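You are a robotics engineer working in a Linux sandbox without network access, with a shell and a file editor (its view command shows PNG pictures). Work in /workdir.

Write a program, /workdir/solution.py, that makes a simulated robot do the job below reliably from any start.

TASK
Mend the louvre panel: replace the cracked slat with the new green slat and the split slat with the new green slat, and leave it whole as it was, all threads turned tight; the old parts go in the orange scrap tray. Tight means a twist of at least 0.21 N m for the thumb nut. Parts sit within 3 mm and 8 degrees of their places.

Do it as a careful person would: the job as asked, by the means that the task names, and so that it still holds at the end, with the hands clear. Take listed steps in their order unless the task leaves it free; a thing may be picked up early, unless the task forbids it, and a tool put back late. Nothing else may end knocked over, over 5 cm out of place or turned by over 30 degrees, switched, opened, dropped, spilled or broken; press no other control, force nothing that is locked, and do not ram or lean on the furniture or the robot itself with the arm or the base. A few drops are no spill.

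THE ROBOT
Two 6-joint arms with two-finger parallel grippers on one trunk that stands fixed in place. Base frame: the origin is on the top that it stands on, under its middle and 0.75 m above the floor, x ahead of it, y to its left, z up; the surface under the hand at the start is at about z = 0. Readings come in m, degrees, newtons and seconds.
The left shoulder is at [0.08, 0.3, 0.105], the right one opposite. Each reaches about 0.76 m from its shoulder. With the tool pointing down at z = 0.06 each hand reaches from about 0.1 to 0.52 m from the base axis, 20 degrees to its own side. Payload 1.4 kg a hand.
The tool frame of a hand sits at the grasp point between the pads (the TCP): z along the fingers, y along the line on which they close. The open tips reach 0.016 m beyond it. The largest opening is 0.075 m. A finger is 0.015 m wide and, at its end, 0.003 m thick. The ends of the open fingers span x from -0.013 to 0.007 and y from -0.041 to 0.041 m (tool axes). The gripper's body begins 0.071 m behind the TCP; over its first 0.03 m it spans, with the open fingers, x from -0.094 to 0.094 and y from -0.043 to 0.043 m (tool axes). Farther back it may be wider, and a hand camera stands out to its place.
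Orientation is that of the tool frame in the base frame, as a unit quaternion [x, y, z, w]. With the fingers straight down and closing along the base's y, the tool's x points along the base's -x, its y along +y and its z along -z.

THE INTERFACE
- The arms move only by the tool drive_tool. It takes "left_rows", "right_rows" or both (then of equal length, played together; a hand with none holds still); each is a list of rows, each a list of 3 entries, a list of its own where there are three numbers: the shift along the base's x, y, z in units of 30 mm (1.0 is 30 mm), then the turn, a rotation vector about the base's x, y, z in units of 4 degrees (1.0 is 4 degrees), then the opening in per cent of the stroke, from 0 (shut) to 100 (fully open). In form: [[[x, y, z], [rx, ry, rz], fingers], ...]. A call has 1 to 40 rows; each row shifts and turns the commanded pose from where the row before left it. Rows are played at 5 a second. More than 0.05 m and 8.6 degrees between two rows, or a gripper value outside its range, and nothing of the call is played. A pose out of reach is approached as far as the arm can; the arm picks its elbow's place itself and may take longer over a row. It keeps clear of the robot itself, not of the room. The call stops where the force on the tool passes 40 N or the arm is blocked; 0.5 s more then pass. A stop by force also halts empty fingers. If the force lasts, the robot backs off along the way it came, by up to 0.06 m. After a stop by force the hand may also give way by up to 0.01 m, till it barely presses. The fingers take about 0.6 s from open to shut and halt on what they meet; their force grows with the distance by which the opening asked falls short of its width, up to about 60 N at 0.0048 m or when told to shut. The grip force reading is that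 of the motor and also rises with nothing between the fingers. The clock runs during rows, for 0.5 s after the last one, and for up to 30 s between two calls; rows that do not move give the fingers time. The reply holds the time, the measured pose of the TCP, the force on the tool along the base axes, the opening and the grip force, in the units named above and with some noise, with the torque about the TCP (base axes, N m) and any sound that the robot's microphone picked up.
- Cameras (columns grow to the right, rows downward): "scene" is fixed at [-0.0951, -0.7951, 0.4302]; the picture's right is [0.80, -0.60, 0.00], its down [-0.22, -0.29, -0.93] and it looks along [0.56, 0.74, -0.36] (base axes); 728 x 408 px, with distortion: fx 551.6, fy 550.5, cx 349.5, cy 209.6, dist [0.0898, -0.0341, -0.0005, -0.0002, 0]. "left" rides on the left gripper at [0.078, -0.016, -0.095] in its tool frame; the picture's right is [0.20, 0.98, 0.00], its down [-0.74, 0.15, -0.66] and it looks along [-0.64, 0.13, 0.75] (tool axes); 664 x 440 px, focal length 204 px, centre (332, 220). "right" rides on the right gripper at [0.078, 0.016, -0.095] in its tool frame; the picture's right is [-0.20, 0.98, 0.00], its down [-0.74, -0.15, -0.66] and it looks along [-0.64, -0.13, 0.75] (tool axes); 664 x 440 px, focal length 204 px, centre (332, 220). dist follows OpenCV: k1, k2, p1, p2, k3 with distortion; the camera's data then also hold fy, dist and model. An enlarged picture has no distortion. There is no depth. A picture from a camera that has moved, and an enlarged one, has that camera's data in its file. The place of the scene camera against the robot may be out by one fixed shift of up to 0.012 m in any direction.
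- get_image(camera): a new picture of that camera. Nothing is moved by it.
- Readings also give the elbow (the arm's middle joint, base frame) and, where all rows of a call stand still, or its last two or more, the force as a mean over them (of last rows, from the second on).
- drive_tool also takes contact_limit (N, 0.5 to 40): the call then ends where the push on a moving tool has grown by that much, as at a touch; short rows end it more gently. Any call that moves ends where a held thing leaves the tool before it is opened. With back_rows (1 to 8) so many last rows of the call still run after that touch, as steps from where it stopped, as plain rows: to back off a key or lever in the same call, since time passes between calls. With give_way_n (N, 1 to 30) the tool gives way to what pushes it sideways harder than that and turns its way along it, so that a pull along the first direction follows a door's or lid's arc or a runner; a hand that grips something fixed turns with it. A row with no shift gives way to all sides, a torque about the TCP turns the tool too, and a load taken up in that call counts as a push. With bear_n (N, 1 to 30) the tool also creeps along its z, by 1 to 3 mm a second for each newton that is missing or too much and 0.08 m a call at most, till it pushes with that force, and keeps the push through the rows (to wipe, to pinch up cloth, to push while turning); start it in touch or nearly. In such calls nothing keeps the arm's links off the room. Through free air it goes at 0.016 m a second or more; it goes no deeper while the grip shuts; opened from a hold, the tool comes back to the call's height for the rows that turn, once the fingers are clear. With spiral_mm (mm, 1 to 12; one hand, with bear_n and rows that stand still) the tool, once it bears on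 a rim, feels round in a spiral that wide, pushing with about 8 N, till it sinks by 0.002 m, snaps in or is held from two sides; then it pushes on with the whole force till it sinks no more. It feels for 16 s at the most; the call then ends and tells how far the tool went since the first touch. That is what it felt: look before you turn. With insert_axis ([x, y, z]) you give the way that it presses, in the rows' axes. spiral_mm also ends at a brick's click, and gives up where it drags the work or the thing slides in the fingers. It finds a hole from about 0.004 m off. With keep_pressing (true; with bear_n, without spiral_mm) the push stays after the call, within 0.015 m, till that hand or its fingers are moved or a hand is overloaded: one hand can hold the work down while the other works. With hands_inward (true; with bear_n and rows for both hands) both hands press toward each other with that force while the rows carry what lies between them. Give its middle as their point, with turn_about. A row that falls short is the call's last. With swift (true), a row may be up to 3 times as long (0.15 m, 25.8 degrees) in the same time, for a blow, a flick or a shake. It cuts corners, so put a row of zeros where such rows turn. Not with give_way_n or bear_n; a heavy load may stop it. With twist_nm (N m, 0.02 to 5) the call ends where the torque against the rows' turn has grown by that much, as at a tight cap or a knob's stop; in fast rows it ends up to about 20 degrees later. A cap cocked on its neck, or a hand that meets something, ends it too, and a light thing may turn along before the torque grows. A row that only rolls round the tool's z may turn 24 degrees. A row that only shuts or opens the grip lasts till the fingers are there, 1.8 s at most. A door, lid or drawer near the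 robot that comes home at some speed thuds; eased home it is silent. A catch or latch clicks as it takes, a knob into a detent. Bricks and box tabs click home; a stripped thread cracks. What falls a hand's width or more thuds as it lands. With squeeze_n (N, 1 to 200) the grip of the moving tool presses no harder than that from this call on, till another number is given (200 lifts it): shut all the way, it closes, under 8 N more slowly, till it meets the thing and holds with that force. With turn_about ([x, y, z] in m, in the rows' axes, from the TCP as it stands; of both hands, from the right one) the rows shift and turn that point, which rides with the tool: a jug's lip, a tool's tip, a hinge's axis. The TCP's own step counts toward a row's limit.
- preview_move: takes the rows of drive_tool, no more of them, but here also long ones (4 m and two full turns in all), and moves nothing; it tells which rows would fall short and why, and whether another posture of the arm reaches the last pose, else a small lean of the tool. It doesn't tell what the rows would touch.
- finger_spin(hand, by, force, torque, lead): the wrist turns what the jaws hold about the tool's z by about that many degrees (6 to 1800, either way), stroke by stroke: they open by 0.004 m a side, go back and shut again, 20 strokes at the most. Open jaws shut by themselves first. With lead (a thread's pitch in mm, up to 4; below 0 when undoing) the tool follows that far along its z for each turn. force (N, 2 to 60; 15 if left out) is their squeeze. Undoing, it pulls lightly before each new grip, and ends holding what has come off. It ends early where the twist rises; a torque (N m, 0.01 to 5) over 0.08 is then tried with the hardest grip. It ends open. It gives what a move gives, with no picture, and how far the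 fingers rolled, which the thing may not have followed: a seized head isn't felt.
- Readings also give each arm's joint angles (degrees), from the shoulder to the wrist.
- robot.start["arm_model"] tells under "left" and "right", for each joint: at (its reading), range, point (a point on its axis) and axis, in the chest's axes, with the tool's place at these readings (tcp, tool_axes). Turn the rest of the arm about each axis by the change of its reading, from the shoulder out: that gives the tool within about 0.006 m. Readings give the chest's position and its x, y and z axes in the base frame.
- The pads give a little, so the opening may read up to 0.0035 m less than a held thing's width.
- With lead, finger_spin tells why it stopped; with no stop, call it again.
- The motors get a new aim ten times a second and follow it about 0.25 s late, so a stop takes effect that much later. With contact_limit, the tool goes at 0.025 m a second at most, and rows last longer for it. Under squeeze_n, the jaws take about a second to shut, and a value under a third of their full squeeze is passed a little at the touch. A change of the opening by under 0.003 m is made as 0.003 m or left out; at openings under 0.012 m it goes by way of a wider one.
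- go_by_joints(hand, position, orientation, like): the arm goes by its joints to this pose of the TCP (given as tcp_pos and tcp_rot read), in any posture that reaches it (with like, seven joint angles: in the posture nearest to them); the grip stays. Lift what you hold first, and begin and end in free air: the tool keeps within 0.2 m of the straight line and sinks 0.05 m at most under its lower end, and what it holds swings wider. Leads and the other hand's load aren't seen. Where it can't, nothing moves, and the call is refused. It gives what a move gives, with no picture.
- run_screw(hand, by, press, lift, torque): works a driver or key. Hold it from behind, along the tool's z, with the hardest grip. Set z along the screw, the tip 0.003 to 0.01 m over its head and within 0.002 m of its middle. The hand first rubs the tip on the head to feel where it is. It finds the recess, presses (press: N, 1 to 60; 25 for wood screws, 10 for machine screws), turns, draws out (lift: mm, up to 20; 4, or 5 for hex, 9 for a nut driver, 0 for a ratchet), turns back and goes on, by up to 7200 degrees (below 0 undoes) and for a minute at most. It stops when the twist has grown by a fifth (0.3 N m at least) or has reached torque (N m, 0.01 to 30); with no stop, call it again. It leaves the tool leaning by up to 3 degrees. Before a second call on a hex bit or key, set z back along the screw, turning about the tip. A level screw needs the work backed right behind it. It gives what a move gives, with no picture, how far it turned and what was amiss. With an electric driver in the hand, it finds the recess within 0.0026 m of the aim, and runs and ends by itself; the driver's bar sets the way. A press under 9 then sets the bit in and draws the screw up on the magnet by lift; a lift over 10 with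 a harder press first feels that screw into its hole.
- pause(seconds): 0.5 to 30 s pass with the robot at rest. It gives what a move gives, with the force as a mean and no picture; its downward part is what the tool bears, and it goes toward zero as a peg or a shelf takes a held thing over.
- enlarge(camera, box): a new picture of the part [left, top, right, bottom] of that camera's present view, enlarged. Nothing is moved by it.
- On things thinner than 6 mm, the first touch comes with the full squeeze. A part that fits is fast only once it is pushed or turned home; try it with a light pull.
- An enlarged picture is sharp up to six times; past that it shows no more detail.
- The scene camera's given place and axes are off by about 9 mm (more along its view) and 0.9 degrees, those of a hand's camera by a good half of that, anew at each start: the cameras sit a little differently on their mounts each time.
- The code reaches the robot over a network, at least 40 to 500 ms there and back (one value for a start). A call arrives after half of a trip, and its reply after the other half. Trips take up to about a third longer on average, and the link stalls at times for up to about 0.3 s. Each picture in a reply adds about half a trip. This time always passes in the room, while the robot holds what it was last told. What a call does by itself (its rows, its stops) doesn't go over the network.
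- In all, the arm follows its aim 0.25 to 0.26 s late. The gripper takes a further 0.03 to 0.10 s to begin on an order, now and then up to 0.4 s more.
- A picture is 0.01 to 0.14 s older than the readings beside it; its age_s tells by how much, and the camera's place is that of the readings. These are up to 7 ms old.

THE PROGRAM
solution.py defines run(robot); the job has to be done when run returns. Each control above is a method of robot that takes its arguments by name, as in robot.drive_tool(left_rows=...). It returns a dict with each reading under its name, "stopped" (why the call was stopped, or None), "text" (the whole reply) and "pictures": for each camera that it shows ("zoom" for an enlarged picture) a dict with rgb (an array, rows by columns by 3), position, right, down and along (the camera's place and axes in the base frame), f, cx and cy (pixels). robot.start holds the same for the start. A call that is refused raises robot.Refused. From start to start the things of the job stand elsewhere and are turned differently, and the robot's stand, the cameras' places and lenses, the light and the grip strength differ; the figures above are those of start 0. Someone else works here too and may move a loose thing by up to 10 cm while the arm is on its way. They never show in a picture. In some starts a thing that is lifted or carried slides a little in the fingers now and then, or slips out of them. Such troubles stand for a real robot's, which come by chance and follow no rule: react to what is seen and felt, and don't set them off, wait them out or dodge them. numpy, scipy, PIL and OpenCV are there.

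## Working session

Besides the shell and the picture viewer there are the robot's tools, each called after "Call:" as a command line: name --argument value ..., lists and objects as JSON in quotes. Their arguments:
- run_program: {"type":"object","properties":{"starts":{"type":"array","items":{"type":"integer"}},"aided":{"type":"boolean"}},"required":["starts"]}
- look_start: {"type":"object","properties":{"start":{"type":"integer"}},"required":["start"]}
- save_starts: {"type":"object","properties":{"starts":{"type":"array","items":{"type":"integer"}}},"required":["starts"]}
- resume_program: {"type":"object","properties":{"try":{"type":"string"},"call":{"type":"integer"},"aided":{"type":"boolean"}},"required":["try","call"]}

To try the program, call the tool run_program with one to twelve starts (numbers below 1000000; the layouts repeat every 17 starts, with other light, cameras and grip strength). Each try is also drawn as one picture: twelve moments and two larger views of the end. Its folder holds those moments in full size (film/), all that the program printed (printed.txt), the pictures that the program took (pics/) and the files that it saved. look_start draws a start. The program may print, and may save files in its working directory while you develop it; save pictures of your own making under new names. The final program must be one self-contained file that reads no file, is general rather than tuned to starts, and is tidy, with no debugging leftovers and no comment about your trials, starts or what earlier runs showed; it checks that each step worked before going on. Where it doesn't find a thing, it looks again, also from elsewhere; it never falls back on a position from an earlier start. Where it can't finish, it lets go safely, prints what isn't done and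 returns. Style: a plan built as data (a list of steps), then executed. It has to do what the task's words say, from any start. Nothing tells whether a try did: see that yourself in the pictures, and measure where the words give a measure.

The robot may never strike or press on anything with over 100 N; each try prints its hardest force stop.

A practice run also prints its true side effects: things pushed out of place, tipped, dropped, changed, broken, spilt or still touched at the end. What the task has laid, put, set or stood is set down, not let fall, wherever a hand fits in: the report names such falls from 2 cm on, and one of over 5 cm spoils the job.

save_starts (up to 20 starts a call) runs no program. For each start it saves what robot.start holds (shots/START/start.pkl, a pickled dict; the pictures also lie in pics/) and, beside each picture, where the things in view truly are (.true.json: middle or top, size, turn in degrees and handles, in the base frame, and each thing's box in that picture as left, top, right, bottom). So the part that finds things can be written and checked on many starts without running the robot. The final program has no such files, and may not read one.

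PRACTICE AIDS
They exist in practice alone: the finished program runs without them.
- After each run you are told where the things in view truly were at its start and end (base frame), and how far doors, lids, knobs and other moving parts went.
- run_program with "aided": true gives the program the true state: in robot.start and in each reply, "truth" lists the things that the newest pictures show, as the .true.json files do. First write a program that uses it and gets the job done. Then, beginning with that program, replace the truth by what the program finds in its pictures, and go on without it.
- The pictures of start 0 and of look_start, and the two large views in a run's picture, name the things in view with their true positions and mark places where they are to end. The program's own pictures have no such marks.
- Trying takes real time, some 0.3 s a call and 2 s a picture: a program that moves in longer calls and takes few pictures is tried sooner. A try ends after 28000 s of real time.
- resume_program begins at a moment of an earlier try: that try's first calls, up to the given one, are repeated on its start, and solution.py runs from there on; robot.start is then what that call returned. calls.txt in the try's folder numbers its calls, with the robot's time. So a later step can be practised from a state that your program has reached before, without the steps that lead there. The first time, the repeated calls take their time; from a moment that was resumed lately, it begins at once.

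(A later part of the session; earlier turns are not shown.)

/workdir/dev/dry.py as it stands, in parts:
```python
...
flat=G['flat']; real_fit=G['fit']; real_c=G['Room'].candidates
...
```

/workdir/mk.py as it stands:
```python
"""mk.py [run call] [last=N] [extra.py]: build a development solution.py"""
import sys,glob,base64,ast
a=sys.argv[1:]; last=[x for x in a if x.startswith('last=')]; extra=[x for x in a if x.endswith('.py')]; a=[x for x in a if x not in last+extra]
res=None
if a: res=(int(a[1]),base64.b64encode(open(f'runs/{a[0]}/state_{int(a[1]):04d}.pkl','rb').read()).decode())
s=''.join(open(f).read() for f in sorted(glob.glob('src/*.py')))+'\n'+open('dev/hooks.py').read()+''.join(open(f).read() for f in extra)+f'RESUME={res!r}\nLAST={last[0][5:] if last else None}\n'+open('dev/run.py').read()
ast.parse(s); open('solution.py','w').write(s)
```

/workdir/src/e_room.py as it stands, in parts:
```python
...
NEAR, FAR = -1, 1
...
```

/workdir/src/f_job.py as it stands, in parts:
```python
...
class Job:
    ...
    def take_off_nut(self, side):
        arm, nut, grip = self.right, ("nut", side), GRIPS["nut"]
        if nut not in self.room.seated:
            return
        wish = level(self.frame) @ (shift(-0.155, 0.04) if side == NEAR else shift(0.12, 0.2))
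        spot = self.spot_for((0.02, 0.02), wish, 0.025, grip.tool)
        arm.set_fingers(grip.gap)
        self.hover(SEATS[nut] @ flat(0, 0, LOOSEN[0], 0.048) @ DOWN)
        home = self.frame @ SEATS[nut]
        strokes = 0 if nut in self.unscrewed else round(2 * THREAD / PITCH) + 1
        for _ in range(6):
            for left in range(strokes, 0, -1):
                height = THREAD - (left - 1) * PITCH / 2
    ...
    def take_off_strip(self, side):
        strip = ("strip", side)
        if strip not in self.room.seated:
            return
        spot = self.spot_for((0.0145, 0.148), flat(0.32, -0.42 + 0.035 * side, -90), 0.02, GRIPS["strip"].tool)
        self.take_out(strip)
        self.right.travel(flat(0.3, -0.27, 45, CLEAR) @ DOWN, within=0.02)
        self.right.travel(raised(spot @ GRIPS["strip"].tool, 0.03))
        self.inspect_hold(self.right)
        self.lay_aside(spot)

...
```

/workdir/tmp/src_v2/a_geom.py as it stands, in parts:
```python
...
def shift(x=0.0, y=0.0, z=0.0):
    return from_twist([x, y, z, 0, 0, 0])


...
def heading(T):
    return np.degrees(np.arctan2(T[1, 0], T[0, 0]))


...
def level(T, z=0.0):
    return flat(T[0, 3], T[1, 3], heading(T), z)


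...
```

View /workdir/runs/014_start15/film.png

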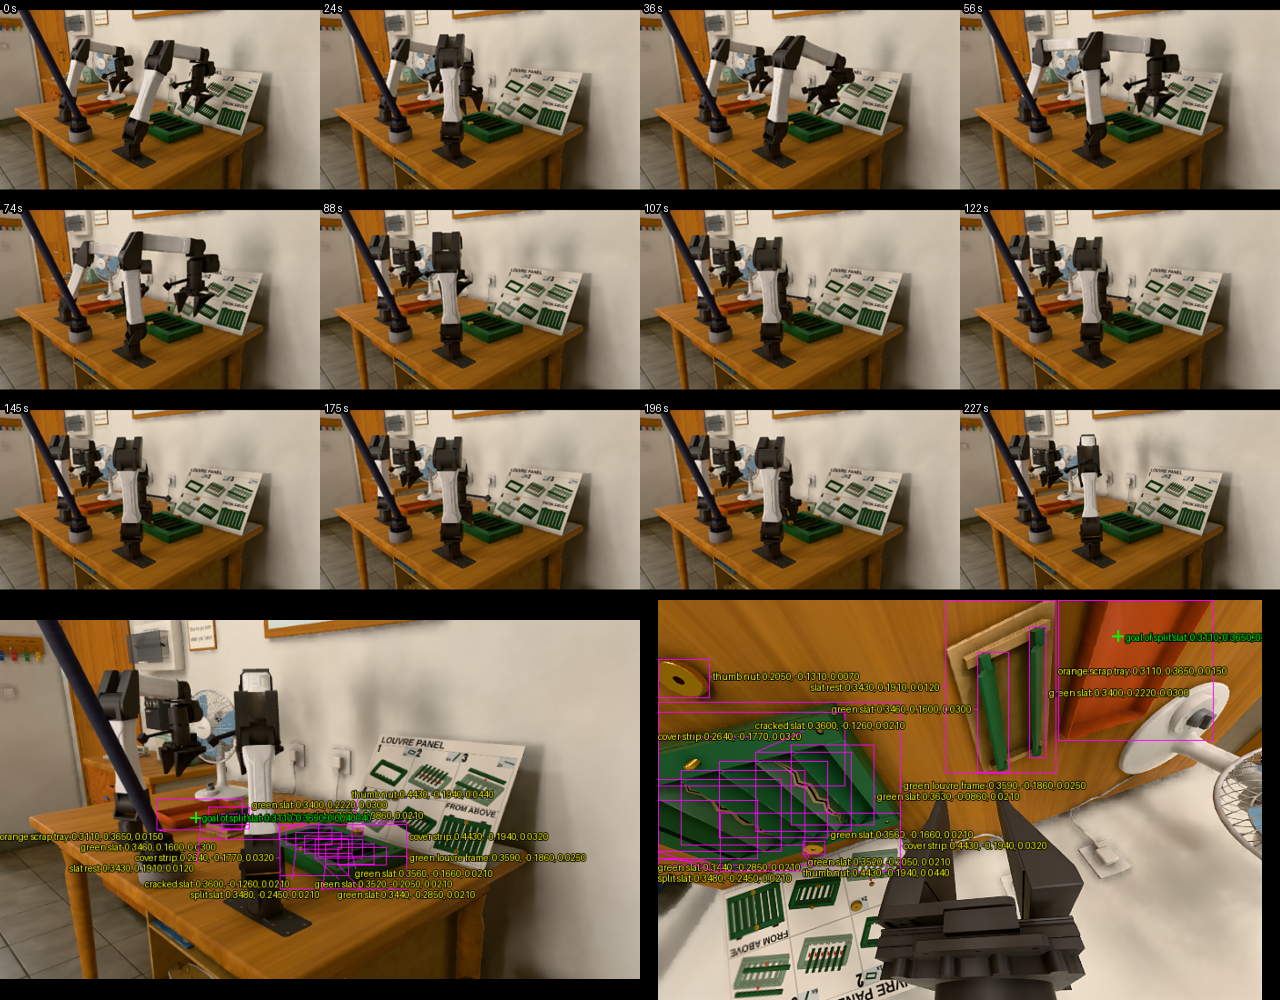

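```bash
cd /workdir && python3 - <<'E'
p='src/f_job.py'; s=open(p).read()
s=s.replace("wish = level(self.frame) @ (shift(-0.155, 0.04) if side == NEAR else shift(0.12, 0.2))","wish = level(self.frame) @ shift(-0.155, 0.04) if side == NEAR else flat(0.46, -0.39, heading(self.frame))")
s=s.replace("flat(0.32, -0.42 + 0.035 * side, -90)","flat(0.27, -0.42 + 0.035 * side, -90)")
open(p,'w').write(s)
E
python3 mk.py; python3 dev/dry.py 2>&1 | grep -i -E "spot|fail|error|===" | head -40
```

```text
(no output)
```

Call:
run_program --starts '[7,12,10,2]' --aided true

```text
start 7: the program ran to its end; ended at 1520 s after 993 calls; force stops 0; side effects: none; picture: runs/015_start7/film.png
truly, at the start (base frame, m): green louvre frame middle [0.338, -0.171, 0.025], turned -102.0 degrees; green slat middle [0.354, -0.072, 0.021], turned -102.0 degrees; green slat middle [0.328, 0.243, 0.03], turned -89.0 degrees; green slat middle [0.337, -0.15, 0.021], turned -102.0 degrees; green slat middle [0.329, -0.189, 0.021], turned -102.0 degrees; green slat middle [0.329, 0.181, 0.03], turned -89.0 degrees; green slat middle [0.312, -0.268, 0.021], turned -102.0 degrees; cover strip middle [0.245, -0.151, 0.032], turned -102.0 degrees; cover strip middle [0.421, -0.189, 0.032], turned -102.0 degrees; thumb nut middle [0.245, -0.151, 0.044], turned -102.0 degrees; thumb nut middle [0.421, -0.189, 0.044], turned -102.0 degrees; cracked slat middle [0.346, -0.111, 0.021], turned -102.0 degrees; split slat middle [0.32, -0.229, 0.021], turned -102.0 degrees; orange scrap tray top [0.332, 0.37, 0.004], turned -90.0 degrees; orange scrap tray middle [0.332, 0.37, 0.015], turned -90.0 degrees; slat rest middle [0.328, 0.212, 0.012], turned -89.0 degrees
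truly, at the end (base frame, m): green louvre frame middle [0.335, -0.172, 0.025], turned -102.0 degrees; green slat middle [0.351, -0.073, 0.021], turned -102.0 degrees; green slat middle [0.317, -0.23, 0.021], turned -102.0 degrees; green slat middle [0.334, -0.152, 0.021], turned -102.0 degrees; green slat middle [0.325, -0.191, 0.021], turned -102.0 degrees; green slat middle [0.343, -0.113, 0.021], turned -102.0 degrees; green slat middle [0.309, -0.269, 0.021], turned -102.0 degrees; cover strip middle [0.242, -0.152, 0.032], turned -102.0 degrees; cover strip middle [0.418, -0.191, 0.032], turned -102.0 degrees; thumb nut middle [0.242, -0.153, 0.044], turned 58.0 degrees; thumb nut middle [0.418, -0.19, 0.044], turned 67.0 degrees; cracked slat middle [0.331, 0.403, 0.012], turned -90.0 degrees; split slat middle [0.333, 0.341, 0.012], turned -90.0 degrees; orange scrap tray top [0.332, 0.371, 0.004], turned -90.0 degrees; orange scrap tray middle [0.332, 0.371, 0.015], turned -90.0 degrees; slat rest middle [0.328, 0.212, 0.012], turned -89.0 degrees
truly, parts that move: mosquito heater switch turns from -7 (shut) to 7 (open) degrees: -7 at the start, -7 to -7 on the way, -7 at the end; desk fan speed dial turns from 0 (shut) to 120 (open) degrees: 0 at the start, 0 to 0 on the way, 0 at the end
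SLIPPED put on the near strip a strip slipped out of the fingers
SLIPPED put on the far nut a nut slipped out of the fingers

start 12: the program ran to its end; ended at 524 s after 371 calls; force stops 0; side effects: sh old is still touched; picture: runs/015_start12/film.png
truly, at the start (base frame, m): green louvre frame middle [0.328, -0.19, 0.025], turned -92.0 degrees; green slat middle [0.326, -0.09, 0.021], turned -92.0 degrees; green slat middle [0.32, 0.225, 0.03], turned -97.0 degrees; green slat middle [0.323, -0.17, 0.021], turned -92.0 degrees; green slat middle [0.321, -0.21, 0.021], turned -92.0 degrees; green slat middle [0.312, 0.164, 0.03], turned -97.0 degrees; green slat middle [0.318, -0.29, 0.021], turned -92.0 degrees; cover strip middle [0.232, -0.186, 0.032], turned -92.0 degrees; cover strip middle [0.412, -0.194, 0.032], turned -92.0 degrees; thumb nut middle [0.232, -0.186, 0.044], turned -92.0 degrees; thumb nut middle [0.412, -0.194, 0.044], turned -92.0 degrees; cracked slat middle [0.325, -0.13, 0.021], turned -92.0 degrees; split slat middle [0.319, -0.25, 0.021], turned -92.0 degrees; orange scrap tray top [0.32, 0.37, 0.004], turned -90.0 degrees; orange scrap tray middle [0.32, 0.37, 0.015], turned -90.0 degrees; slat rest middle [0.316, 0.194, 0.012], turned -97.0 degrees
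truly, at the end (base frame, m): green louvre frame middle [0.323, -0.195, 0.025], turned -92.0 degrees; green slat middle [0.323, -0.095, 0.021], turned -93.0 degrees; green slat middle [0.32, 0.225, 0.03], turned -97.0 degrees; green slat middle [0.319, -0.175, 0.021], turned -93.0 degrees; green slat middle [0.317, -0.215, 0.021], turned -92.0 degrees; green slat middle [0.312, 0.164, 0.03], turned -97.0 degrees; green slat middle [0.314, -0.294, 0.021], turned -92.0 degrees; cover strip middle [0.249, -0.45, 0.005], turned -180.0 degrees; cover strip middle [0.257, -0.382, 0.005], turned -180.0 degrees; thumb nut middle [0.171, -0.228, 0.007], turned 83.0 degrees; thumb nut middle [0.441, -0.39, 0.007], turned 78.0 degrees; cracked slat middle [0.207, 0.307, 0.179], turned -76.0 degrees; split slat middle [0.316, -0.254, 0.021], turned -92.0 degrees; orange scrap tray middle [0.32, 0.37, 0.015], turned -90.0 degrees; slat rest middle [0.316, 0.194, 0.012], turned -97.0 degrees; desk fan speed dial middle [0.467, 0.553, 0.047], turned to 0.0 degrees (shut 0.0, open 120.0)
truly, parts that move: mosquito heater switch turns from -7 (shut) to 7 (open) degrees: -7 at the start, -7 to -7 on the way, -7 at the end; desk fan speed dial turns from 0 (shut) to 120 (open) degrees: 0 at the start, 0 to 0 on the way, 0 at the end
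FAILED lay it in the scrap tray a tray does not stay in sight

start 10: the program ran to its end; ended at 619 s after 385 calls; force stops 0; side effects: sh old is still touched; picture: runs/015_start10/film.png
truly, at the start (base frame, m): green louvre frame middle [0.295, -0.168, 0.025], turned -104.0 degrees; green slat middle [0.314, -0.07, 0.021], turned -104.0 degrees; green slat middle [0.264, 0.23, 0.03], turned -83.0 degrees; green slat middle [0.295, -0.147, 0.021], turned -104.0 degrees; green slat middle [0.285, -0.186, 0.021], turned -104.0 degrees; green slat middle [0.272, 0.168, 0.03], turned -83.0 degrees; green slat middle [0.266, -0.264, 0.021], turned -104.0 degrees; cover strip middle [0.203, -0.145, 0.032], turned -104.0 degrees; cover strip middle [0.377, -0.189, 0.032], turned -104.0 degrees; thumb nut middle [0.203, -0.145, 0.044], turned -104.0 degrees; thumb nut middle [0.377, -0.189, 0.044], turned -104.0 degrees; cracked slat middle [0.304, -0.109, 0.021], turned -104.0 degrees; split slat middle [0.275, -0.225, 0.021], turned -104.0 degrees; orange scrap tray top [0.27, 0.37, 0.004], turned -90.0 degrees; louvre leaflet middle [0.57, -0.285, 0.133], turned -90.0 degrees; orange scrap tray middle [0.27, 0.37, 0.015], turned -90.0 degrees
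truly, at the end (base frame, m): green louvre frame middle [0.291, -0.171, 0.025], turned -103.0 degrees; green slat middle [0.31, -0.072, 0.021], turned -103.0 degrees; green slat middle [0.264, 0.23, 0.03], turned -83.0 degrees; green slat middle [0.291, -0.15, 0.021], turned -104.0 degrees; green slat middle [0.282, -0.189, 0.021], turned -103.0 degrees; green slat middle [0.272, 0.168, 0.03], turned -83.0 degrees; green slat middle [0.263, -0.266, 0.021], turned -103.0 degrees; cover strip middle [0.26, -0.455, 0.005], turned 180.0 degrees; cover strip middle [0.259, -0.387, 0.005], turned -172.0 degrees; thumb nut middle [0.151, -0.093, 0.007], turned 75.0 degrees; thumb nut middle [0.427, -0.415, 0.007], turned 72.0 degrees; cracked slat middle [0.177, 0.308, 0.178], turned -84.0 degrees; split slat middle [0.272, -0.228, 0.021], turned -103.0 degrees; orange scrap tray top [0.27, 0.37, 0.004], turned -90.0 degrees; orange scrap tray middle [0.27, 0.37, 0.015], turned -90.0 degrees; slat rest middle [0.268, 0.199, 0.012], turned -83.0 degrees
truly, parts that move: mosquito heater switch turns from -7 (shut) to 7 (open) degrees: -7 at the start, -7 to -7 on the way, -7 at the end; desk fan speed dial turns from 0 (shut) to 120 (open) degrees: 0 at the start, 0 to 0 on the way, 0 at the end; desk fan vanes turns from 0 (shut) to 180 (open) degrees: 0 at the start, 0 to 0 on the way, 0 at the end
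FAILED lay it in the scrap tray a tray does not stay in sight

start 2: the program ran to its end; ended at 1433 s after 956 calls; force stops 0; side effects: none; picture: runs/015_start2/film.png
truly, at the start (base frame, m): green louvre frame middle [0.352, -0.173, 0.025], turned -88.0 degrees; green slat middle [0.342, -0.073, 0.021], turned -88.0 degrees; green slat middle [0.319, 0.219, 0.03], turned -80.0 degrees; green slat middle [0.345, -0.153, 0.021], turned -88.0 degrees; green slat middle [0.347, -0.193, 0.021], turned -88.0 degrees; green slat middle [0.33, 0.158, 0.03], turned -80.0 degrees; green slat middle [0.35, -0.273, 0.021], turned -88.0 degrees; cover strip middle [0.256, -0.176, 0.032], turned -88.0 degrees; cover strip middle [0.436, -0.169, 0.032], turned -88.0 degrees; thumb nut middle [0.256, -0.176, 0.044], turned -88.0 degrees; thumb nut middle [0.436, -0.169, 0.044], turned -88.0 degrees; cracked slat middle [0.344, -0.113, 0.021], turned -88.0 degrees; split slat middle [0.348, -0.233, 0.021], turned -88.0 degrees; orange scrap tray top [0.334, 0.365, 0.004], turned -90.0 degrees; orange scrap tray middle [0.334, 0.365, 0.015], turned -90.0 degrees; slat rest middle [0.325, 0.188, 0.012], turned -80.0 degrees
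truly, at the end (base frame, m): green louvre frame middle [0.35, -0.173, 0.025], turned -87.0 degrees; green slat middle [0.341, -0.073, 0.021], turned -87.0 degrees; green slat middle [0.348, -0.234, 0.021], turned -87.0 degrees; green slat middle [0.344, -0.153, 0.021], turned -87.0 degrees; green slat middle [0.346, -0.194, 0.021], turned -87.0 degrees; green slat middle [0.343, -0.114, 0.021], turned -87.0 degrees; green slat middle [0.349, -0.274, 0.021], turned -87.0 degrees; cover strip middle [0.255, -0.178, 0.032], turned -87.0 degrees; cover strip middle [0.435, -0.17, 0.032], turned -87.0 degrees; thumb nut middle [0.255, -0.178, 0.044], turned 67.0 degrees; thumb nut middle [0.435, -0.169, 0.044], turned 72.0 degrees; cracked slat middle [0.334, 0.4, 0.012], turned -89.0 degrees; split slat middle [0.335, 0.34, 0.012], turned -90.0 degrees; orange scrap tray top [0.334, 0.368, 0.004], turned -90.0 degrees; orange scrap tray middle [0.334, 0.368, 0.015], turned -90.0 degrees; desk fan speed dial middle [0.467, 0.553, 0.047], turned to 0.0 degrees (shut 0.0, open 120.0)
truly, parts that move: mosquito heater switch turns from -7 (shut) to 7 (open) degrees: -7 at the start, -7 to -7 on the way, -7 at the end; desk fan vanes turns from 0 (shut) to 180 (open) degrees: 0 at the start, 0 to 0 on the way, 0 at the end; desk fan speed dial turns from 0 (shut) to 120 (open) degrees: 0 at the start, 0 to 0 on the way, 0 at the end
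SLIPPED lay it in the scrap tray a slat slipped out of the fingers
```

```bash
cd /workdir; sed -n '/=== step 17/,$p' runs/015_start7/out.txt | grep -v "^   fit" | cut -c1-260 | head -120
```

```text
=== step 17 tighten the far nut: call 792, clock 1102, real 1552
DEV stroke 0 -44.3 [-0.01 -0.03  0.01] [([0.19, -0.101, 0.007], 75.0, 0), ([0.418, -0.191, 0.05], -104.0, 180)]
DEV stroke 1 -44.3 [-0.06  0.05  0.03] [([0.19, -0.101, 0.007], 75.0, 0), ([0.418, -0.191, 0.049], 78.0, 180)]
DEV stroke 2 -44.3 [-0.06 -0.01  0.05] [([0.19, -0.101, 0.007], 75.0, 0), ([0.418, -0.191, 0.049], -101.0, 180)]
DEV stroke 3 -44.3 [ 0.06 -0.09 -0.03] [([0.19, -0.101, 0.007], 75.0, 0), ([0.418, -0.191, 0.048], 79.0, 180)]
DEV stroke 4 -44.2 [ 0.14 -0.27  0.03] [([0.19, -0.101, 0.007], 75.0, 0), ([0.418, -0.191, 0.048], -101.0, 180)]
DEV stroke 5 -44.2 [-0.11  0.15  0.08] [([0.19, -0.101, 0.007], 75.0, 0), ([0.418, -0.191, 0.047], 79.0, 180)]
DEV stroke 6 -44.6 [-0.04  0.    0.01] [([0.19, -0.101, 0.007], 75.0, 0), ([0.418, -0.191, 0.047], -102.0, 180)]
DEV stroke 7 -43.9 [ 0.01 -0.06  0.02] [([0.19, -0.101, 0.007], 75.0, 0), ([0.418, -0.191, 0.046], 79.0, 180)]
DEV stroke 8 -44.0 [ 0.13 -0.18  0.  ] [([0.19, -0.101, 0.007], 75.0, 0), ([0.418, -0.191, 0.046], -100.0, 180)]
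DEV stroke 9 -44.2 [ 0.02 -0.08  0.06] [([0.19, -0.101, 0.007], 75.0, 0), ([0.418, -0.191, 0.045], 79.0, 180)]
DEV stroke 10 -44.2 [ 0.04 -0.05  0.06] [([0.19, -0.101, 0.007], 75.0, 0), ([0.417, -0.191, 0.045], -101.0, 180)]
   #847 drive_tool stopped in row 32 (right hand): the torque grew by the amount asked; the commanded pose is now the measured one
DEV stroke 11 -43.0 [-0.03 -0.06 -0.03] [([0.19, -0.101, 0.007], 75.0, 0), ([0.418, -0.191, 0.044], 81.0, 180)]
DEV tighten -43.9 [0.  0.6 1.7] [ 0.   -0.09  0.1 ] [([0.335, -0.173, 0.025], -102.0, 0)] [([0.19, -0.101, 0.007], 75.0, 0), ([0.418, -0.191, 0.044], 80.0, 180)]
DEV tighten -45.7 [ 0.2 -0.9  1.2] [0.02 0.01 0.14] [([0.335, -0.173, 0.025], -102.0, 0)] [([0.19, -0.101, 0.007], 75.0, 0), ([0.418, -0.191, 0.044], 78.0, 180)]
DEV tighten -47.7 [ 0.8 -0.1  1.4] [-0.06  0.11  0.16] [([0.335, -0.173, 0.025], -102.0, 0)] [([0.19, -0.101, 0.007], 75.0, 0), ([0.418, -0.191, 0.044], 76.0, 180)]
DEV tighten -49.5 [1.4 0.7 0.7] [-0.06  0.04  0.13] [([0.335, -0.173, 0.025], -102.0, 0)] [([0.19, -0.101, 0.007], 75.0, 0), ([0.418, -0.191, 0.044], 75.0, 180)]
DEV tighten -50.9 [ 1.  -0.8  1.3] [ 0.05 -0.12  0.19] [([0.335, -0.173, 0.025], -102.0, 0)] [([0.19, -0.101, 0.007], 75.0, 0), ([0.418, -0.191, 0.044], 73.0, 180)]
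   #861 drive_tool stopped in row 3 (right hand): the torque grew by the amount asked; the commanded pose is now the measured one
DEV stroke 12 133.3 [-0.08  0.04 -0.07] [([0.19, -0.101, 0.007], 75.0, 0), ([0.418, -0.19, 0.044], 75.0, 180)]
DEV tighten 132.8 [0.  0.3 0.5] [0.   0.07 0.1 ] [([0.335, -0.173, 0.025], -102.0, 0)] [([0.19, -0.101, 0.007], 75.0, 0), ([0.418, -0.19, 0.044], 75.0, 180)]
DEV tighten 131.3 [-0.6 -0.4 -0.7] [-0.11 -0.01  0.16] [([0.335, -0.173, 0.025], -102.0, 0)] [([0.19, -0.101, 0.007], 75.0, 0), ([0.418, -0.19, 0.044], 74.0, 180)]
DEV tighten 129.9 [-0.8 -0.6  0.1] [ 0.11 -0.15  0.28] [([0.335, -0.173, 0.025], -102.0, 0)] [([0.19, -0.101, 0.007], 75.0, 0), ([0.418, -0.19, 0.044], 73.0, 180)]
DEV tighten 128.0 [ 0.2 -0.9  0. ] [ 0.1  -0.01  0.25] [([0.335, -0.173, 0.025], -102.0, 0)] [([0.19, -0.101, 0.007], 75.0, 0), ([0.418, -0.19, 0.044], 71.0, 180)]
DEV tighten 126.3 [-0.9 -1.4  0.4] [ 0.02 -0.01  0.28] [([0.335, -0.173, 0.025], -102.0, 0)] [([0.19, -0.101, 0.007], 75.0, 0), ([0.418, -0.19, 0.044], 70.0, 180)]
DEV tighten 124.5 [ 0.2 -0.4  0.6] [-0.05  0.13  0.3 ] [([0.335, -0.173, 0.025], -102.0, 0)] [([0.19, -0.101, 0.007], 75.0, 0), ([0.418, -0.191, 0.044], 69.0, 180)]
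DEV tighten 122.8 [-0.6 -1.4 -0.3] [-0.03  0.16  0.39] [([0.335, -0.173, 0.025], -102.0, 0)] [([0.19, -0.101, 0.007], 75.0, 0), ([0.418, -0.191, 0.044], 67.0, 180)]
=== step 18 put on the near nut: call 877, clock 1293, real 2044
DEV gripped [-0.7 0.6 -0.4 | 0.16 0.09 0.14] 0.0267
DEV in hand [-0.7 -0.0 -0.4 | -0.00 0.09 0.00] -> [-0.5 -0.2 -0.1 | -0.04 -0.09 0.05] 0.86
DEV in hand [-0.5 -0.2 -0.1 | -0.04 -0.09 0.05] -> [-0.7 -0.2 0.1 | -0.05 -0.24 0.06] 0.58
DEV seat [-0.5 -0.7 13.6 | 0.04 -0.06 0.10] [-0.6  0.4 -0.2] [-0.03  0.   -0.01]
DEV seat [-0.7 0.1 7.2 | -0.23 0.15 0.01] [-2.  -2.3 -0.4] [-0.03 -0.25  0.06]
DEV seat [-0.7 0.1 7.2 | -0.23 0.15 0.01] [-2.  -2.3 -0.4] [-0.03 -0.25  0.06]
=== step 19 tighten the near nut: call 913, clock 1331, real 2095
DEV stroke 0 -44.5 [-0.07  0.09  0.05] [([0.242, -0.153, 0.05], -104.0, 0), ([0.418, -0.19, 0.044], 67.0, 180)]
DEV stroke 1 -44.4 [-0.02  0.02  0.07] [([0.242, -0.153, 0.049], 77.0, 0), ([0.418, -0.19, 0.044], 67.0, 180)]
DEV stroke 2 -44.3 [0.23 0.02 0.02] [([0.242, -0.153, 0.049], -102.0, 0), ([0.418, -0.19, 0.044], 67.0, 180)]
DEV stroke 3 -44.4 [-0.19  0.22  0.02] [([0.242, -0.153, 0.048], 79.0, 0), ([0.418, -0.19, 0.044], 67.0, 180)]
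DEV stroke 4 -43.9 [-0.01 -0.13  0.03] [([0.241, -0.153, 0.048], -100.0, 0), ([0.417, -0.19, 0.044], 67.0, 180)]
DEV stroke 5 -44.6 [-0.08 -0.13  0.03] [([0.241, -0.153, 0.047], 79.0, 0), ([0.418, -0.19, 0.044], 67.0, 180)]
DEV stroke 6 -44.0 [-0.02  0.15  0.04] [([0.241, -0.153, 0.047], -101.0, 0), ([0.417, -0.19, 0.044], 67.0, 180)]
DEV stroke 7 -44.6 [ 0.13 -0.3   0.  ] [([0.241, -0.153, 0.046], 80.0, 0), ([0.418, -0.19, 0.044], 67.0, 180)]
DEV stroke 8 -44.6 [-0.07  0.32  0.02] [([0.241, -0.153, 0.046], -100.0, 0), ([0.417, -0.19, 0.044], 67.0, 180)]
DEV stroke 9 -44.4 [-0.19  0.29  0.07] [([0.241, -0.153, 0.045], 80.0, 0), ([0.417, -0.19, 0.044], 67.0, 180)]
DEV stroke 10 -44.1 [ 0.13  0.   -0.03] [([0.241, -0.153, 0.045], -100.0, 0), ([0.417, -0.19, 0.044], 67.0, 180)]
DEV stroke 11 -44.0 [0.01 0.06 0.07] [([0.241, -0.153, 0.044], 81.0, 0), ([0.418, -0.19, 0.044], 67.0, 180)]
   #971 drive_tool stopped in row 4 (right hand): the torque grew by the amount asked; the commanded pose is now the measured one
DEV stroke 12 128.6 [ 0.04 -0.24  0.  ] [([0.242, -0.153, 0.044], 74.0, 0), ([0.418, -0.19, 0.044], 67.0, 180)]
DEV tighten 128.2 [0.  0.1 0.1] [-0.09  0.1   0.04] [([0.335, -0.172, 0.025], -102.0, 0)] [([0.242, -0.153, 0.044], 74.0, 0), ([0.418, -0.19, 0.044], 67.0, 180)]
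DEV tighten 126.8 [ 1.  -0.4  0.9] [-0.09  0.15  0.18] [([0.335, -0.172, 0.025], -102.0, 0)] [([0.242, -0.153, 0.044], 73.0, 0), ([0.418, -0.19, 0.044], 67.0, 180)]
DEV tighten 125.1 [ 0.4 -1.1  0. ] [-0.08  0.14  0.22] [([0.335, -0.173, 0.025], -102.0, 0)] [([0.242, -0.153, 0.044], 71.0, 0), ([0.418, -0.19, 0.044], 67.0, 180)]
DEV tighten 122.9 [ 0.4 -0.3  0. ] [-0.05  0.18  0.18] [([0.335, -0.172, 0.025], -102.0, 0)] [([0.242, -0.153, 0.044], 69.0, 0), ([0.418, -0.19, 0.044], 67.0, 180)]
DEV tighten 121.1 [ 0.9 -0.6  0. ] [-0.04  0.17  0.18] [([0.335, -0.172, 0.025], -102.0, 0)] [([0.242, -0.153, 0.044], 67.0, 0), ([0.418, -0.19, 0.044], 67.0, 180)]
DEV tighten 119.1 [ 0.5 -1.   0. ] [-0.04  0.09  0.2 ] [([0.335, -0.172, 0.025], -102.0, 0)] [([0.242, -0.153, 0.044], 65.0, 0), ([0.418, -0.19, 0.044], 67.0, 180)]
DEV tighten 117.5 [-0.4 -0.1  0.3] [0.   0.1  0.26] [([0.335, -0.172, 0.025], -102.0, 0)] [([0.242, -0.153, 0.044], 64.0, 0), ([0.418, -0.19, 0.044], 67.0, 180)]
DEV tighten 115.7 [ 1.1 -0.3  1.1] [-0.02  0.14  0.28] [([0.335, -0.172, 0.025], -102.0, 0)] [([0.242, -0.153, 0.044], 62.0, 0), ([0.418, -0.19, 0.044], 67.0, 180)]
DEV tighten 114.2 [ 0.6 -0.6  2.3] [0.02 0.3  0.29] [([0.335, -0.172, 0.025], -102.0, 0)] [([0.242, -0.153, 0.044], 60.0, 0), ([0.418, -0.19, 0.044], 67.0, 180)]
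DEV tighten 112.3 [ 1.4 -0.4  2.9] [0.03 0.32 0.34] [([0.335, -0.172, 0.025], -102.0, 0)] [([0.242, -0.153, 0.044], 59.0, 0), ([0.418, -0.19, 0.044], 67.0, 180)]
=== end: call 993, clock 1520, real 2620
{('frame', 0): '[336.2 -165.8 -0.6 | 0.65 0.84 -12.09]', ('tray', 0): '[339.0 380.3 -0.9 | 0.00 -0.50 -0.43]', ('rest', 0): '[336.8 217.6 0.0 | 0.00 0.00 1.03]', ('slat', 'old 0'): '[337.2 411.9 12.5 | 34.97 0.27 -0.03]', ('slat', 'old 1'): '[338.1 350.2 10.8 
```

```bash
cd /workdir && for s in 12 10; do sed -n '/=== step 9/,$p' runs/015_start$s/out.txt | cut -c1-200; done; grep -h -A6 "DEV SLIP" runs/015_start*/out.txt | cut -c1-300; grep -h "=== " runs/015_start2/out.txt
```

```text
=== step 9 lay it in the scrap tray: call 314, clock 455, real 727
   fit [320] 3 [325.9 29.8 6.3 | 49.55 -0.75 -4.63] moved [-2.3 2.8 -5.2 | -0.45 -0.71 -2.20] 0.00
   fit [323] 3 [325.7 29.7 7.4 | 56.15 -1.97 -4.15] moved [0.7 -0.3 0.2 | 6.17 -0.20 -0.41] 1.00
   fit [327] 3 [324.4 30.6 5.5 | 59.36 -2.42 -3.88] moved [-1.4 -1.1 -1.8 | 3.23 -0.17 0.34] 0.66
   fit [329] 3 [323.3 30.3 6.0 | 61.27 -2.73 -3.75] moved [-1.0 0.2 0.6 | 1.92 -0.15 0.19] 0.60
DEV gripped [-0.5 0.5 -0.3 | 0.07 0.08 -0.08] 0.0432
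   fit [348] 5 [341.7 374.0 -0.2 | 0.01 -0.02 0.05] moved [2.3 1.2 -0.2 | 0.01 -0.02 0.61] 0.27
   fit [350] 5 [308.1 373.7 -0.0 | -0.43 -0.32 -0.20] moved [-1.3 0.8 -0.0 | -0.43 -0.32 -0.20] 0.00
   fit [352] 5 [279.9 362.1 -0.2 | 0.14 0.09 70.92] moved [-1.6 -1.0 -0.2 | 0.15 -0.00 -1.08] 0.02
   fit [352] 5 [300.6 336.5 -0.6 | -0.22 0.51 -90.37] moved [9.3 -3.1 -0.6 | -0.46 0.20 -2.37] 0.01
   fit [352] 5 [282.5 389.0 -0.9 | 0.11 0.22 54.31] moved [-3.9 -2.8 -0.9 | 0.19 0.14 -1.69] 0.01
   fit [352] 5 [339.1 374.9 -1.3 | -0.23 -0.55 -2.79] moved [6.4 -9.6 -1.3 | -0.21 -0.56 1.21] 0.52
   fit [354] 5 [334.5 374.2 -0.2 | 0.09 -0.01 -0.01] moved [-4.6 -0.9 -0.2 | 0.09 -0.01 2.78] 0.05
   fit [356] 5 [312.1 374.0 -0.1 | -0.32 -0.04 -0.79] moved [-0.0 2.2 -0.1 | -0.32 -0.04 -0.79] 0.01
   fit [356] 5 [282.6 358.7 0.4 | 0.09 -0.19 -72.37] moved [1.3 0.1 0.4 | 0.17 -0.10 -0.37] 0.00
   fit [358] 5 [284.3 370.1 0.2 | -0.03 0.36 73.77] moved [5.6 -3.7 0.2 | 0.17 0.29 1.77] 0.02
   fit [358] 5 [304.6 336.1 -1.7 | -0.01 -0.44 -88.77] moved [8.8 1.1 -1.7 | 0.27 -0.29 -0.77] 0.01
   fit [358] 5 [343.3 376.8 -1.0 | 0.10 0.10 1.81] moved [6.5 -10.5 -1.0 | 0.11 0.10 -2.19] 0.61
   fit [360] 5 [341.5 374.4 0.2 | 0.02 -0.09 0.11] moved [-1.9 -2.3 0.2 | 0.02 -0.09 -1.71] 0.11
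   fit [362] 5 [316.3 374.1 -0.0 | -0.28 -0.02 -0.40] moved [-0.0 0.3 -0.0 | -0.28 -0.02 -0.40] 0.01
   fit [362] 5 [280.5 365.3 0.0 | 0.15 0.19 -75.05] moved [-1.3 -2.6 0.0 | 0.01 0.22 -3.05] 0.00
   fit [362] 5 [280.1 401.6 -0.4 | -0.03 0.05 -78.93] moved [-3.8 0.5 -0.4 | -0.05 0.02 1.07] 0.00
   fit [364] 5 [284.9 370.4 0.1 | -0.03 0.16 73.52] moved [3.9 -3.5 0.1 | 0.06 0.14 1.52] 0.01
   fit [364] 5 [300.1 336.0 0.5 | 0.02 0.42 -90.28] moved [5.0 4.6 0.5 | -0.26 0.28 -2.28] 0.01
   fit [364] 5 [278.9 388.6 -0.5 | 0.02 0.23 56.03] moved [-10.1 -1.5 -0.5 | 0.12 0.18 0.03] 0.01
   fit [364] 5 [341.0 377.0 -0.8 | 0.04 0.88 0.50] moved [6.0 -9.3 -0.8 | 0.07 0.88 -3.50] 0.61
   fit [367] 5 [341.7 374.1 0.4 | -0.00 0.12 -0.16] moved [0.6 -2.9 0.4 | -0.00 0.12 -0.66] 0.08
   fit [369] 5 [314.2 374.0 -0.1 | -0.20 0.26 -0.35] moved [-0.0 3.0 -0.1 | -0.21 0.25 3.65] 0.01
   fit [369] 5 [284.9 360.0 -0.6 | 0.24 -0.11 -71.70] moved [2.1 0.2 -0.6 | 0.24 0.04 0.30] 0.00
   fit [369] 5 [281.3 398.6 -0.5 | -0.01 0.14 -78.90] moved [-6.5 1.5 -0.5 | -0.09 0.10 1.10] 0.00
   fit [371] 5 [282.7 370.1 0.2 | 0.15 0.37 73.11] moved [3.5 -3.7 0.2 | 0.32 0.19 1.11] 0.02
   fit [371] 5 [300.5 337.0 -0.7 | -0.05 0.05 -90.52] moved [7.1 4.2 -0.7 | -0.06 0.00 -2.52] 0.01
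   fit [371] 5 [341.2 377.0 -0.9 | -0.01 0.89 0.56] moved [5.6 -9.4 -0.9 | 0.02 0.89 -3.44] 0.55
   fit [371] 5 [278.8 389.6 -0.4 | -0.24 0.24 55.26] moved [-9.9 -0.4 -0.4 | -0.10 0.31 -0.74] 0.01
FAILED a tray does not stay in sight
=== step 9 lay it in the scrap tray: call 322, clock 532, real 793
   fit [328] 3 [322.7 58.2 7.8 | 50.40 -5.61 -11.64] moved [-2.7 3.9 -4.2 | 0.62 0.46 0.51] 0.01
   fit [331] 3 [326.5 63.9 6.4 | 35.41 -5.15 -15.32] moved [2.4 -0.4 -1.2 | -14.33 -0.09 0.21] 0.81
   fit [336] 3 [323.7 63.2 5.4 | 35.56 -5.12 -15.65] moved [-2.5 -1.8 0.0 | 0.14 -0.05 -0.32] 0.62
   fit [338] 3 [322.5 62.9 6.2 | 35.27 -5.29 -15.56] moved [-1.0 -0.1 1.1 | -0.26 -0.17 0.15] 0.42
DEV gripped [-0.1 -0.0 -0.6 | -0.10 -0.04 -0.03] 0.0432
   fit [355] 5 [280.2 377.0 0.3 | -0.03 -0.05 -0.28] moved [-0.1 -1.5 0.3 | -0.03 -0.05 -0.21] 0.11
   fit [357] 5 [272.8 377.6 1.3 | -0.04 0.09 -0.70] moved [7.4 -0.9 1.3 | -0.04 0.09 -0.70] 0.13
   fit [357] 5 [232.1 378.0 0.9 | 0.03 0.16 -0.73] moved [-0.3 -0.5 0.9 | 0.03 0.16 -0.73] 0.01
   fit [359] 5 [276.7 379.5 -0.1 | -0.03 -1.27 -1.01] moved [5.4 -5.0 -0.1 | -0.03 -1.27 -1.01] 0.52
   fit [359] 5 [236.7 364.2 -1.6 | -0.53 0.48 -90.45] moved [-6.5 4.5 -1.6 | -0.65 -0.02 -2.45] 0.01
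   fit [359] 5 [272.0 409.4 -0.8 | -0.13 0.50 -17.36] moved [4.9 -4.0 -0.8 | -0.20 0.47 -1.36] 0.01
   fit [359] 5 [233.8 379.8 1.1 | 0.76 -0.03 86.03] moved [-7.6 -4.7 1.1 | 0.47 -0.50 -1.97] 0.01
   fit [362] 5 [272.9 378.6 0.0 | -0.11 -0.37 -0.89] moved [-3.8 -1.0 0.0 | -0.10 -0.37 0.12] 0.01
   fit [364] 5 [272.4 377.7 0.3 | -0.13 -0.21 -0.27] moved [7.6 1.1 0.3 | -0.13 -0.21 -0.27] 0.33
   fit [364] 5 [230.7 365.2 -1.1 | -0.28 0.40 -58.32] moved [-3.7 0.9 -1.1 | -0.42 0.20 1.68] 0.00
   fit [364] 5 [225.9 393.1 1.0 | -0.31 -0.05 -83.00] moved [4.8 2.7 1.0 | -0.18 -0.22 1.00] 0.01
   #365 drive_tool the left upper arm leant on something, up to 4 N
   fit [366] 5 [278.7 376.1 -0.7 | -0.16 0.19 -0.53] moved [4.9 -6.5 -0.7 | -0.16 0.19 -0.53] 0.75
   fit [369] 5 [280.1 377.5 -0.2 | 0.00 -0.02 -0.05] moved [1.4 1.5 -0.2 | 0.00 -0.02 0.48] 0.07
   fit [371] 5 [271.2 380.3 0.4 | 0.22 0.17 1.19] moved [7.5 1.2 0.4 | 0.22 0.17 1.19] 0.02
   fit [371] 5 [234.6 377.9 -0.2 | -0.08 0.19 -0.71] moved [0.8 1.9 -0.2 | -0.09 0.18 3.29] 0.00
   fit [373] 5 [278.8 377.3 -0.3 | 0.14 0.40 -0.29] moved [6.1 -7.8 -0.3 | 0.14 0.40 -0.29] 0.04
   fit [373] 5 [238.7 366.7 -0.2 | -0.39 0.63 -90.09] moved [0.5 5.0 -0.2 | -0.65 0.16 -2.09] 0.01
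   fit [373] 5 [238.8 391.4 -0.5 | -0.48 0.48 -90.29] moved [6.0 7.9 -0.5 | -0.61 0.01 -2.29] 0.01
   fit [375] 5 [265.3 378.6 -0.9 | 0.08 0.81 -0.44] moved [-4.4 2.6 -0.9 | 0.08 0.81 -0.44] 0.22
   fit [375] 5 [271.4 344.4 1.1 | -0.90 1.89 6.26] moved [-1.4 -1.6 1.1 | -0.84 1.92 2.26] 0.08
   fit [375] 5 [228.8 419.0 -0.2 | -0.39 0.53 -90.22] moved [-6.8 1.3 -0.2 | -0.58 0.10 -2.22] 0.00
   fit [375] 5 [299.1 377.0 -1.2 | 0.09 0.16 -2.24] moved [-1.3 9.8 -1.2 | 0.08 0.16 1.76] 0.00
   #376 drive_tool left hand out of reach, approached as far as the arm can: row 3 (row 3: joint 4 at its end (1 is at the shoulder); short by 0.022 m and 1.0 degrees)
   #377 drive_tool left hand out of reach, approached as far as the arm can: row 2 (row 2: joint 4 at its end (1 is at the shoulder); short by 0.022 m and 1.0 degrees)
   #378 drive_tool left hand out of reach, approached as far as the arm can: row 2 (row 2: joint 4 at its end (1 is at the shoulder); short by 0.027 m and 1.0 degrees)
   fit [379] 5 [279.6 377.8 1.7 | 0.14 0.64 -0.53] moved [7.0 -1.3 1.7 | 0.14 0.64 -0.53] 0.75
   fit [381] 5 [280.0 377.6 -0.0 | 0.01 0.04 0.00] moved [0.4 -0.1 -0.0 | 0.01 0.04 0.54] 0.11
   fit [383] 5 [272.6 377.9 0.4 | -0.20 -0.16 -0.17] moved [8.0 0.1 0.4 | -0.20 -0.16 -0.17] 0.01
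   fit [383] 5 [231.2 377.9 -0.2 | -0.08 -0.02 -0.30] moved [-0.4 0.1 -0.2 | -0.08 -0.02 -0.30] 0.00
   fit [385] 5 [276.8 375.6 -1.0 | 0.30 1.30 -0.30] moved [6.2 -8.2 -1.0 | 0.30 1.30 -0.30] 0.55
   fit [385] 5 [238.0 342.4 -3.2 | 0.14 -1.53 -91.06] moved [8.6 6.1 -3.2 | 1.04 -0.90 -3.06] 0.05
   fit [385] 5 [234.5 374.7 0.5 | -0.03 0.04 86.99] moved [-5.9 -3.0 0.5 | 0.00 0.04 -1.01] 0.01
   fit [385] 5 [275.6 411.0 0.2 | -0.04 0.24 -7.46] moved [2.5 -2.4 0.2 | -0.07 0.24 4.54] 0.01
FAILED a tray does not stay in sight
DEV SLIP ('slat', 4) [310.7 50.0 42.8 | 34.96 0.25 -0.22] in frame [-22.4 224.9 43.5 | 35.05 -0.53 -2.64]
DEV [([0.34, -0.075, 0.021], -88.0, 0), ([0.319, 0.219, 0.03], -80.0, 0), ([0.344, -0.155, 0.021], -88.0, 0), ([0.345, -0.195, 0.021], -88.0, 0), ([0.33, 0.158, 0.03], -80.0, 0), ([0.349, -0.274, 0.021], -88.0, 0), ([0.318, 0.032, 0.008], -91.0, 62), ([0.347, -0.234, 0.021], -88.0, 0), ([0.325, 0.18
   fit [349] 3 [317.9 32.4 6.1 | 60.50 -0.45 -0.65] moved [1.1 -0.8 -1.2 | 10.50 -0.65 -0.38] 0.90
   fit [354] 3 [315.1 33.4 5.6 | 62.44 -1.22 -0.33] moved [-2.8 0.0 -1.1 | 1.94 -0.48 0.62] 0.93
   fit [356] 3 [314.7 32.7 5.9 | 63.95 -0.97 -0.60] moved [-0.4 -0.0 0.8 | 1.51 0.07 -0.36] 0.90
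DEV gripped [-0.2 0.1 -0.5 | -0.06 0.06 0.05] 0.0429
   fit [373] 5 [337.4 372.1 0.1 | -0.01 -0.04 0.07] moved [2.3 -0.5 0.1 | -0.01 -0.04 -0.17] 0.11
--
DEV SLIP ('strip', -1) [267.7 -458.5 77.3 | -0.24 0.67 -89.92] in frame [-5.5 -297.0 80.3 | -0.73 0.20 -77.60]
DEV [([0.261, -0.454, 0.005], 179.0, 0), ([0.418, -0.191, 0.032], -102.0, 0)]
   fit [670] 4 [265.7 -451.9 -0.4 | -0.50 0.45 -90.95] moved [-0.6 1.0 -0.4 | -0.61 -0.03 -0.95] 1.00
   fit [674] 4 [265.9 -452.3 0.1 | -0.54 0.50 -91.10] moved [0.4 0.2 0.5 | -0.66 -0.03 -0.14] 1.00
   fit [677] 4 [266.0 -451.8 -0.2 | -0.56 0.55 -91.05] moved [-0.5 0.1 -0.3 | -0.70 -0.01 0.05] 1.00
DEV gripped [-0.1 -0.3 0.1 | 0.19 0.14 -0.30] 0.0282
   fit [688, 687] 4 [252.0 -450.8 53.6 | 1.72 179.89 0.64] moved [0.1 -0.2 0.5 | 0.00 -0.32 -0.19] 1.00
--
DEV SLIP ('nut', 1) [459.9 -413.9 60.1 | -0.07 0.63 -12.01] in frame [171.5 -215.2 64.2 | -0.92 0.27 0.12]
DEV [([0.19, -0.101, 0.007], 75.0, 0), ([0.452, -0.415, 0.021], 73.0, 1)]
   fit [748] 3 [417.4 -399.5 -0.0 | -0.09 -0.13 0.01] moved [-0.5 -0.6 -0.0 | -0.09 -0.13 0.01] 1.00
   fit [753] 3 [423.0 -399.9 -3.0 | 1.31 -0.37 0.00] moved [5.6 -0.4 -2.9 | 1.31 -0.37 -0.00] 1.00
   fit [756] 3 [423.9 -398.2 -6.1 | -0.02 0.35 -0.00] moved [0.9 1.7 -3.1 | -0.02 0.35 -0.00] 0.93
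DEV gripped [0.2 0.7 2.6 | -0.25 0.02 -0.02] 0.027
   fit [769] 3 [419.8 -397.4 23.3 | 112.62 -139.73 -1.49] moved [0.2 -0.1 -0.5 | -0.01 -0.20 0.04] 0.85
=== step 0 calibrate the right arm: call 0, clock 0, real 0
=== step 1 find the damaged slats: call 24, clock 38, real 44
=== step 2 calibrate the left arm: call 26, clock 40, real 46
=== step 3 find the new slats and the tray: call 47, clock 72, real 85
=== step 4 take off the near nut: call 54, clock 84, real 95
=== step 5 take off the far nut: call 131, clock 213, real 329
=== step 6 take off the near strip: call 210, clock 346, real 579
=== step 7 take off the far strip: call 244, clock 389, real 630
=== step 8 take out the first damaged slat: call 277, clock 430, real 681
=== step 9 lay it in the scrap tray: call 314, clock 476, real 740
=== step 10 put a new slat in its place: call 397, clock 578, real 853
=== step 11 take out the second damaged slat: call 443, clock 629, real 918
=== step 12 lay it in the scrap tray: call 477, clock 672, real 973
=== step 13 put a new slat in its place: call 532, clock 744, real 1056
=== step 14 put on the far strip: call 606, clock 839, real 1201
=== step 15 put on the near strip: call 650, clock 887, real 1270
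=== step 16 put on the far nut: call 703, clock 964, real 1406
=== step 17 tighten the far nut: call 766, clock 1048, real 1572
=== step 18 put on the near nut: call 844, clock 1223, real 2043
=== step 19 tighten the near nut: call 881, clock 1261, real 2100
=== end: call 956, clock 1433, real 2573
```

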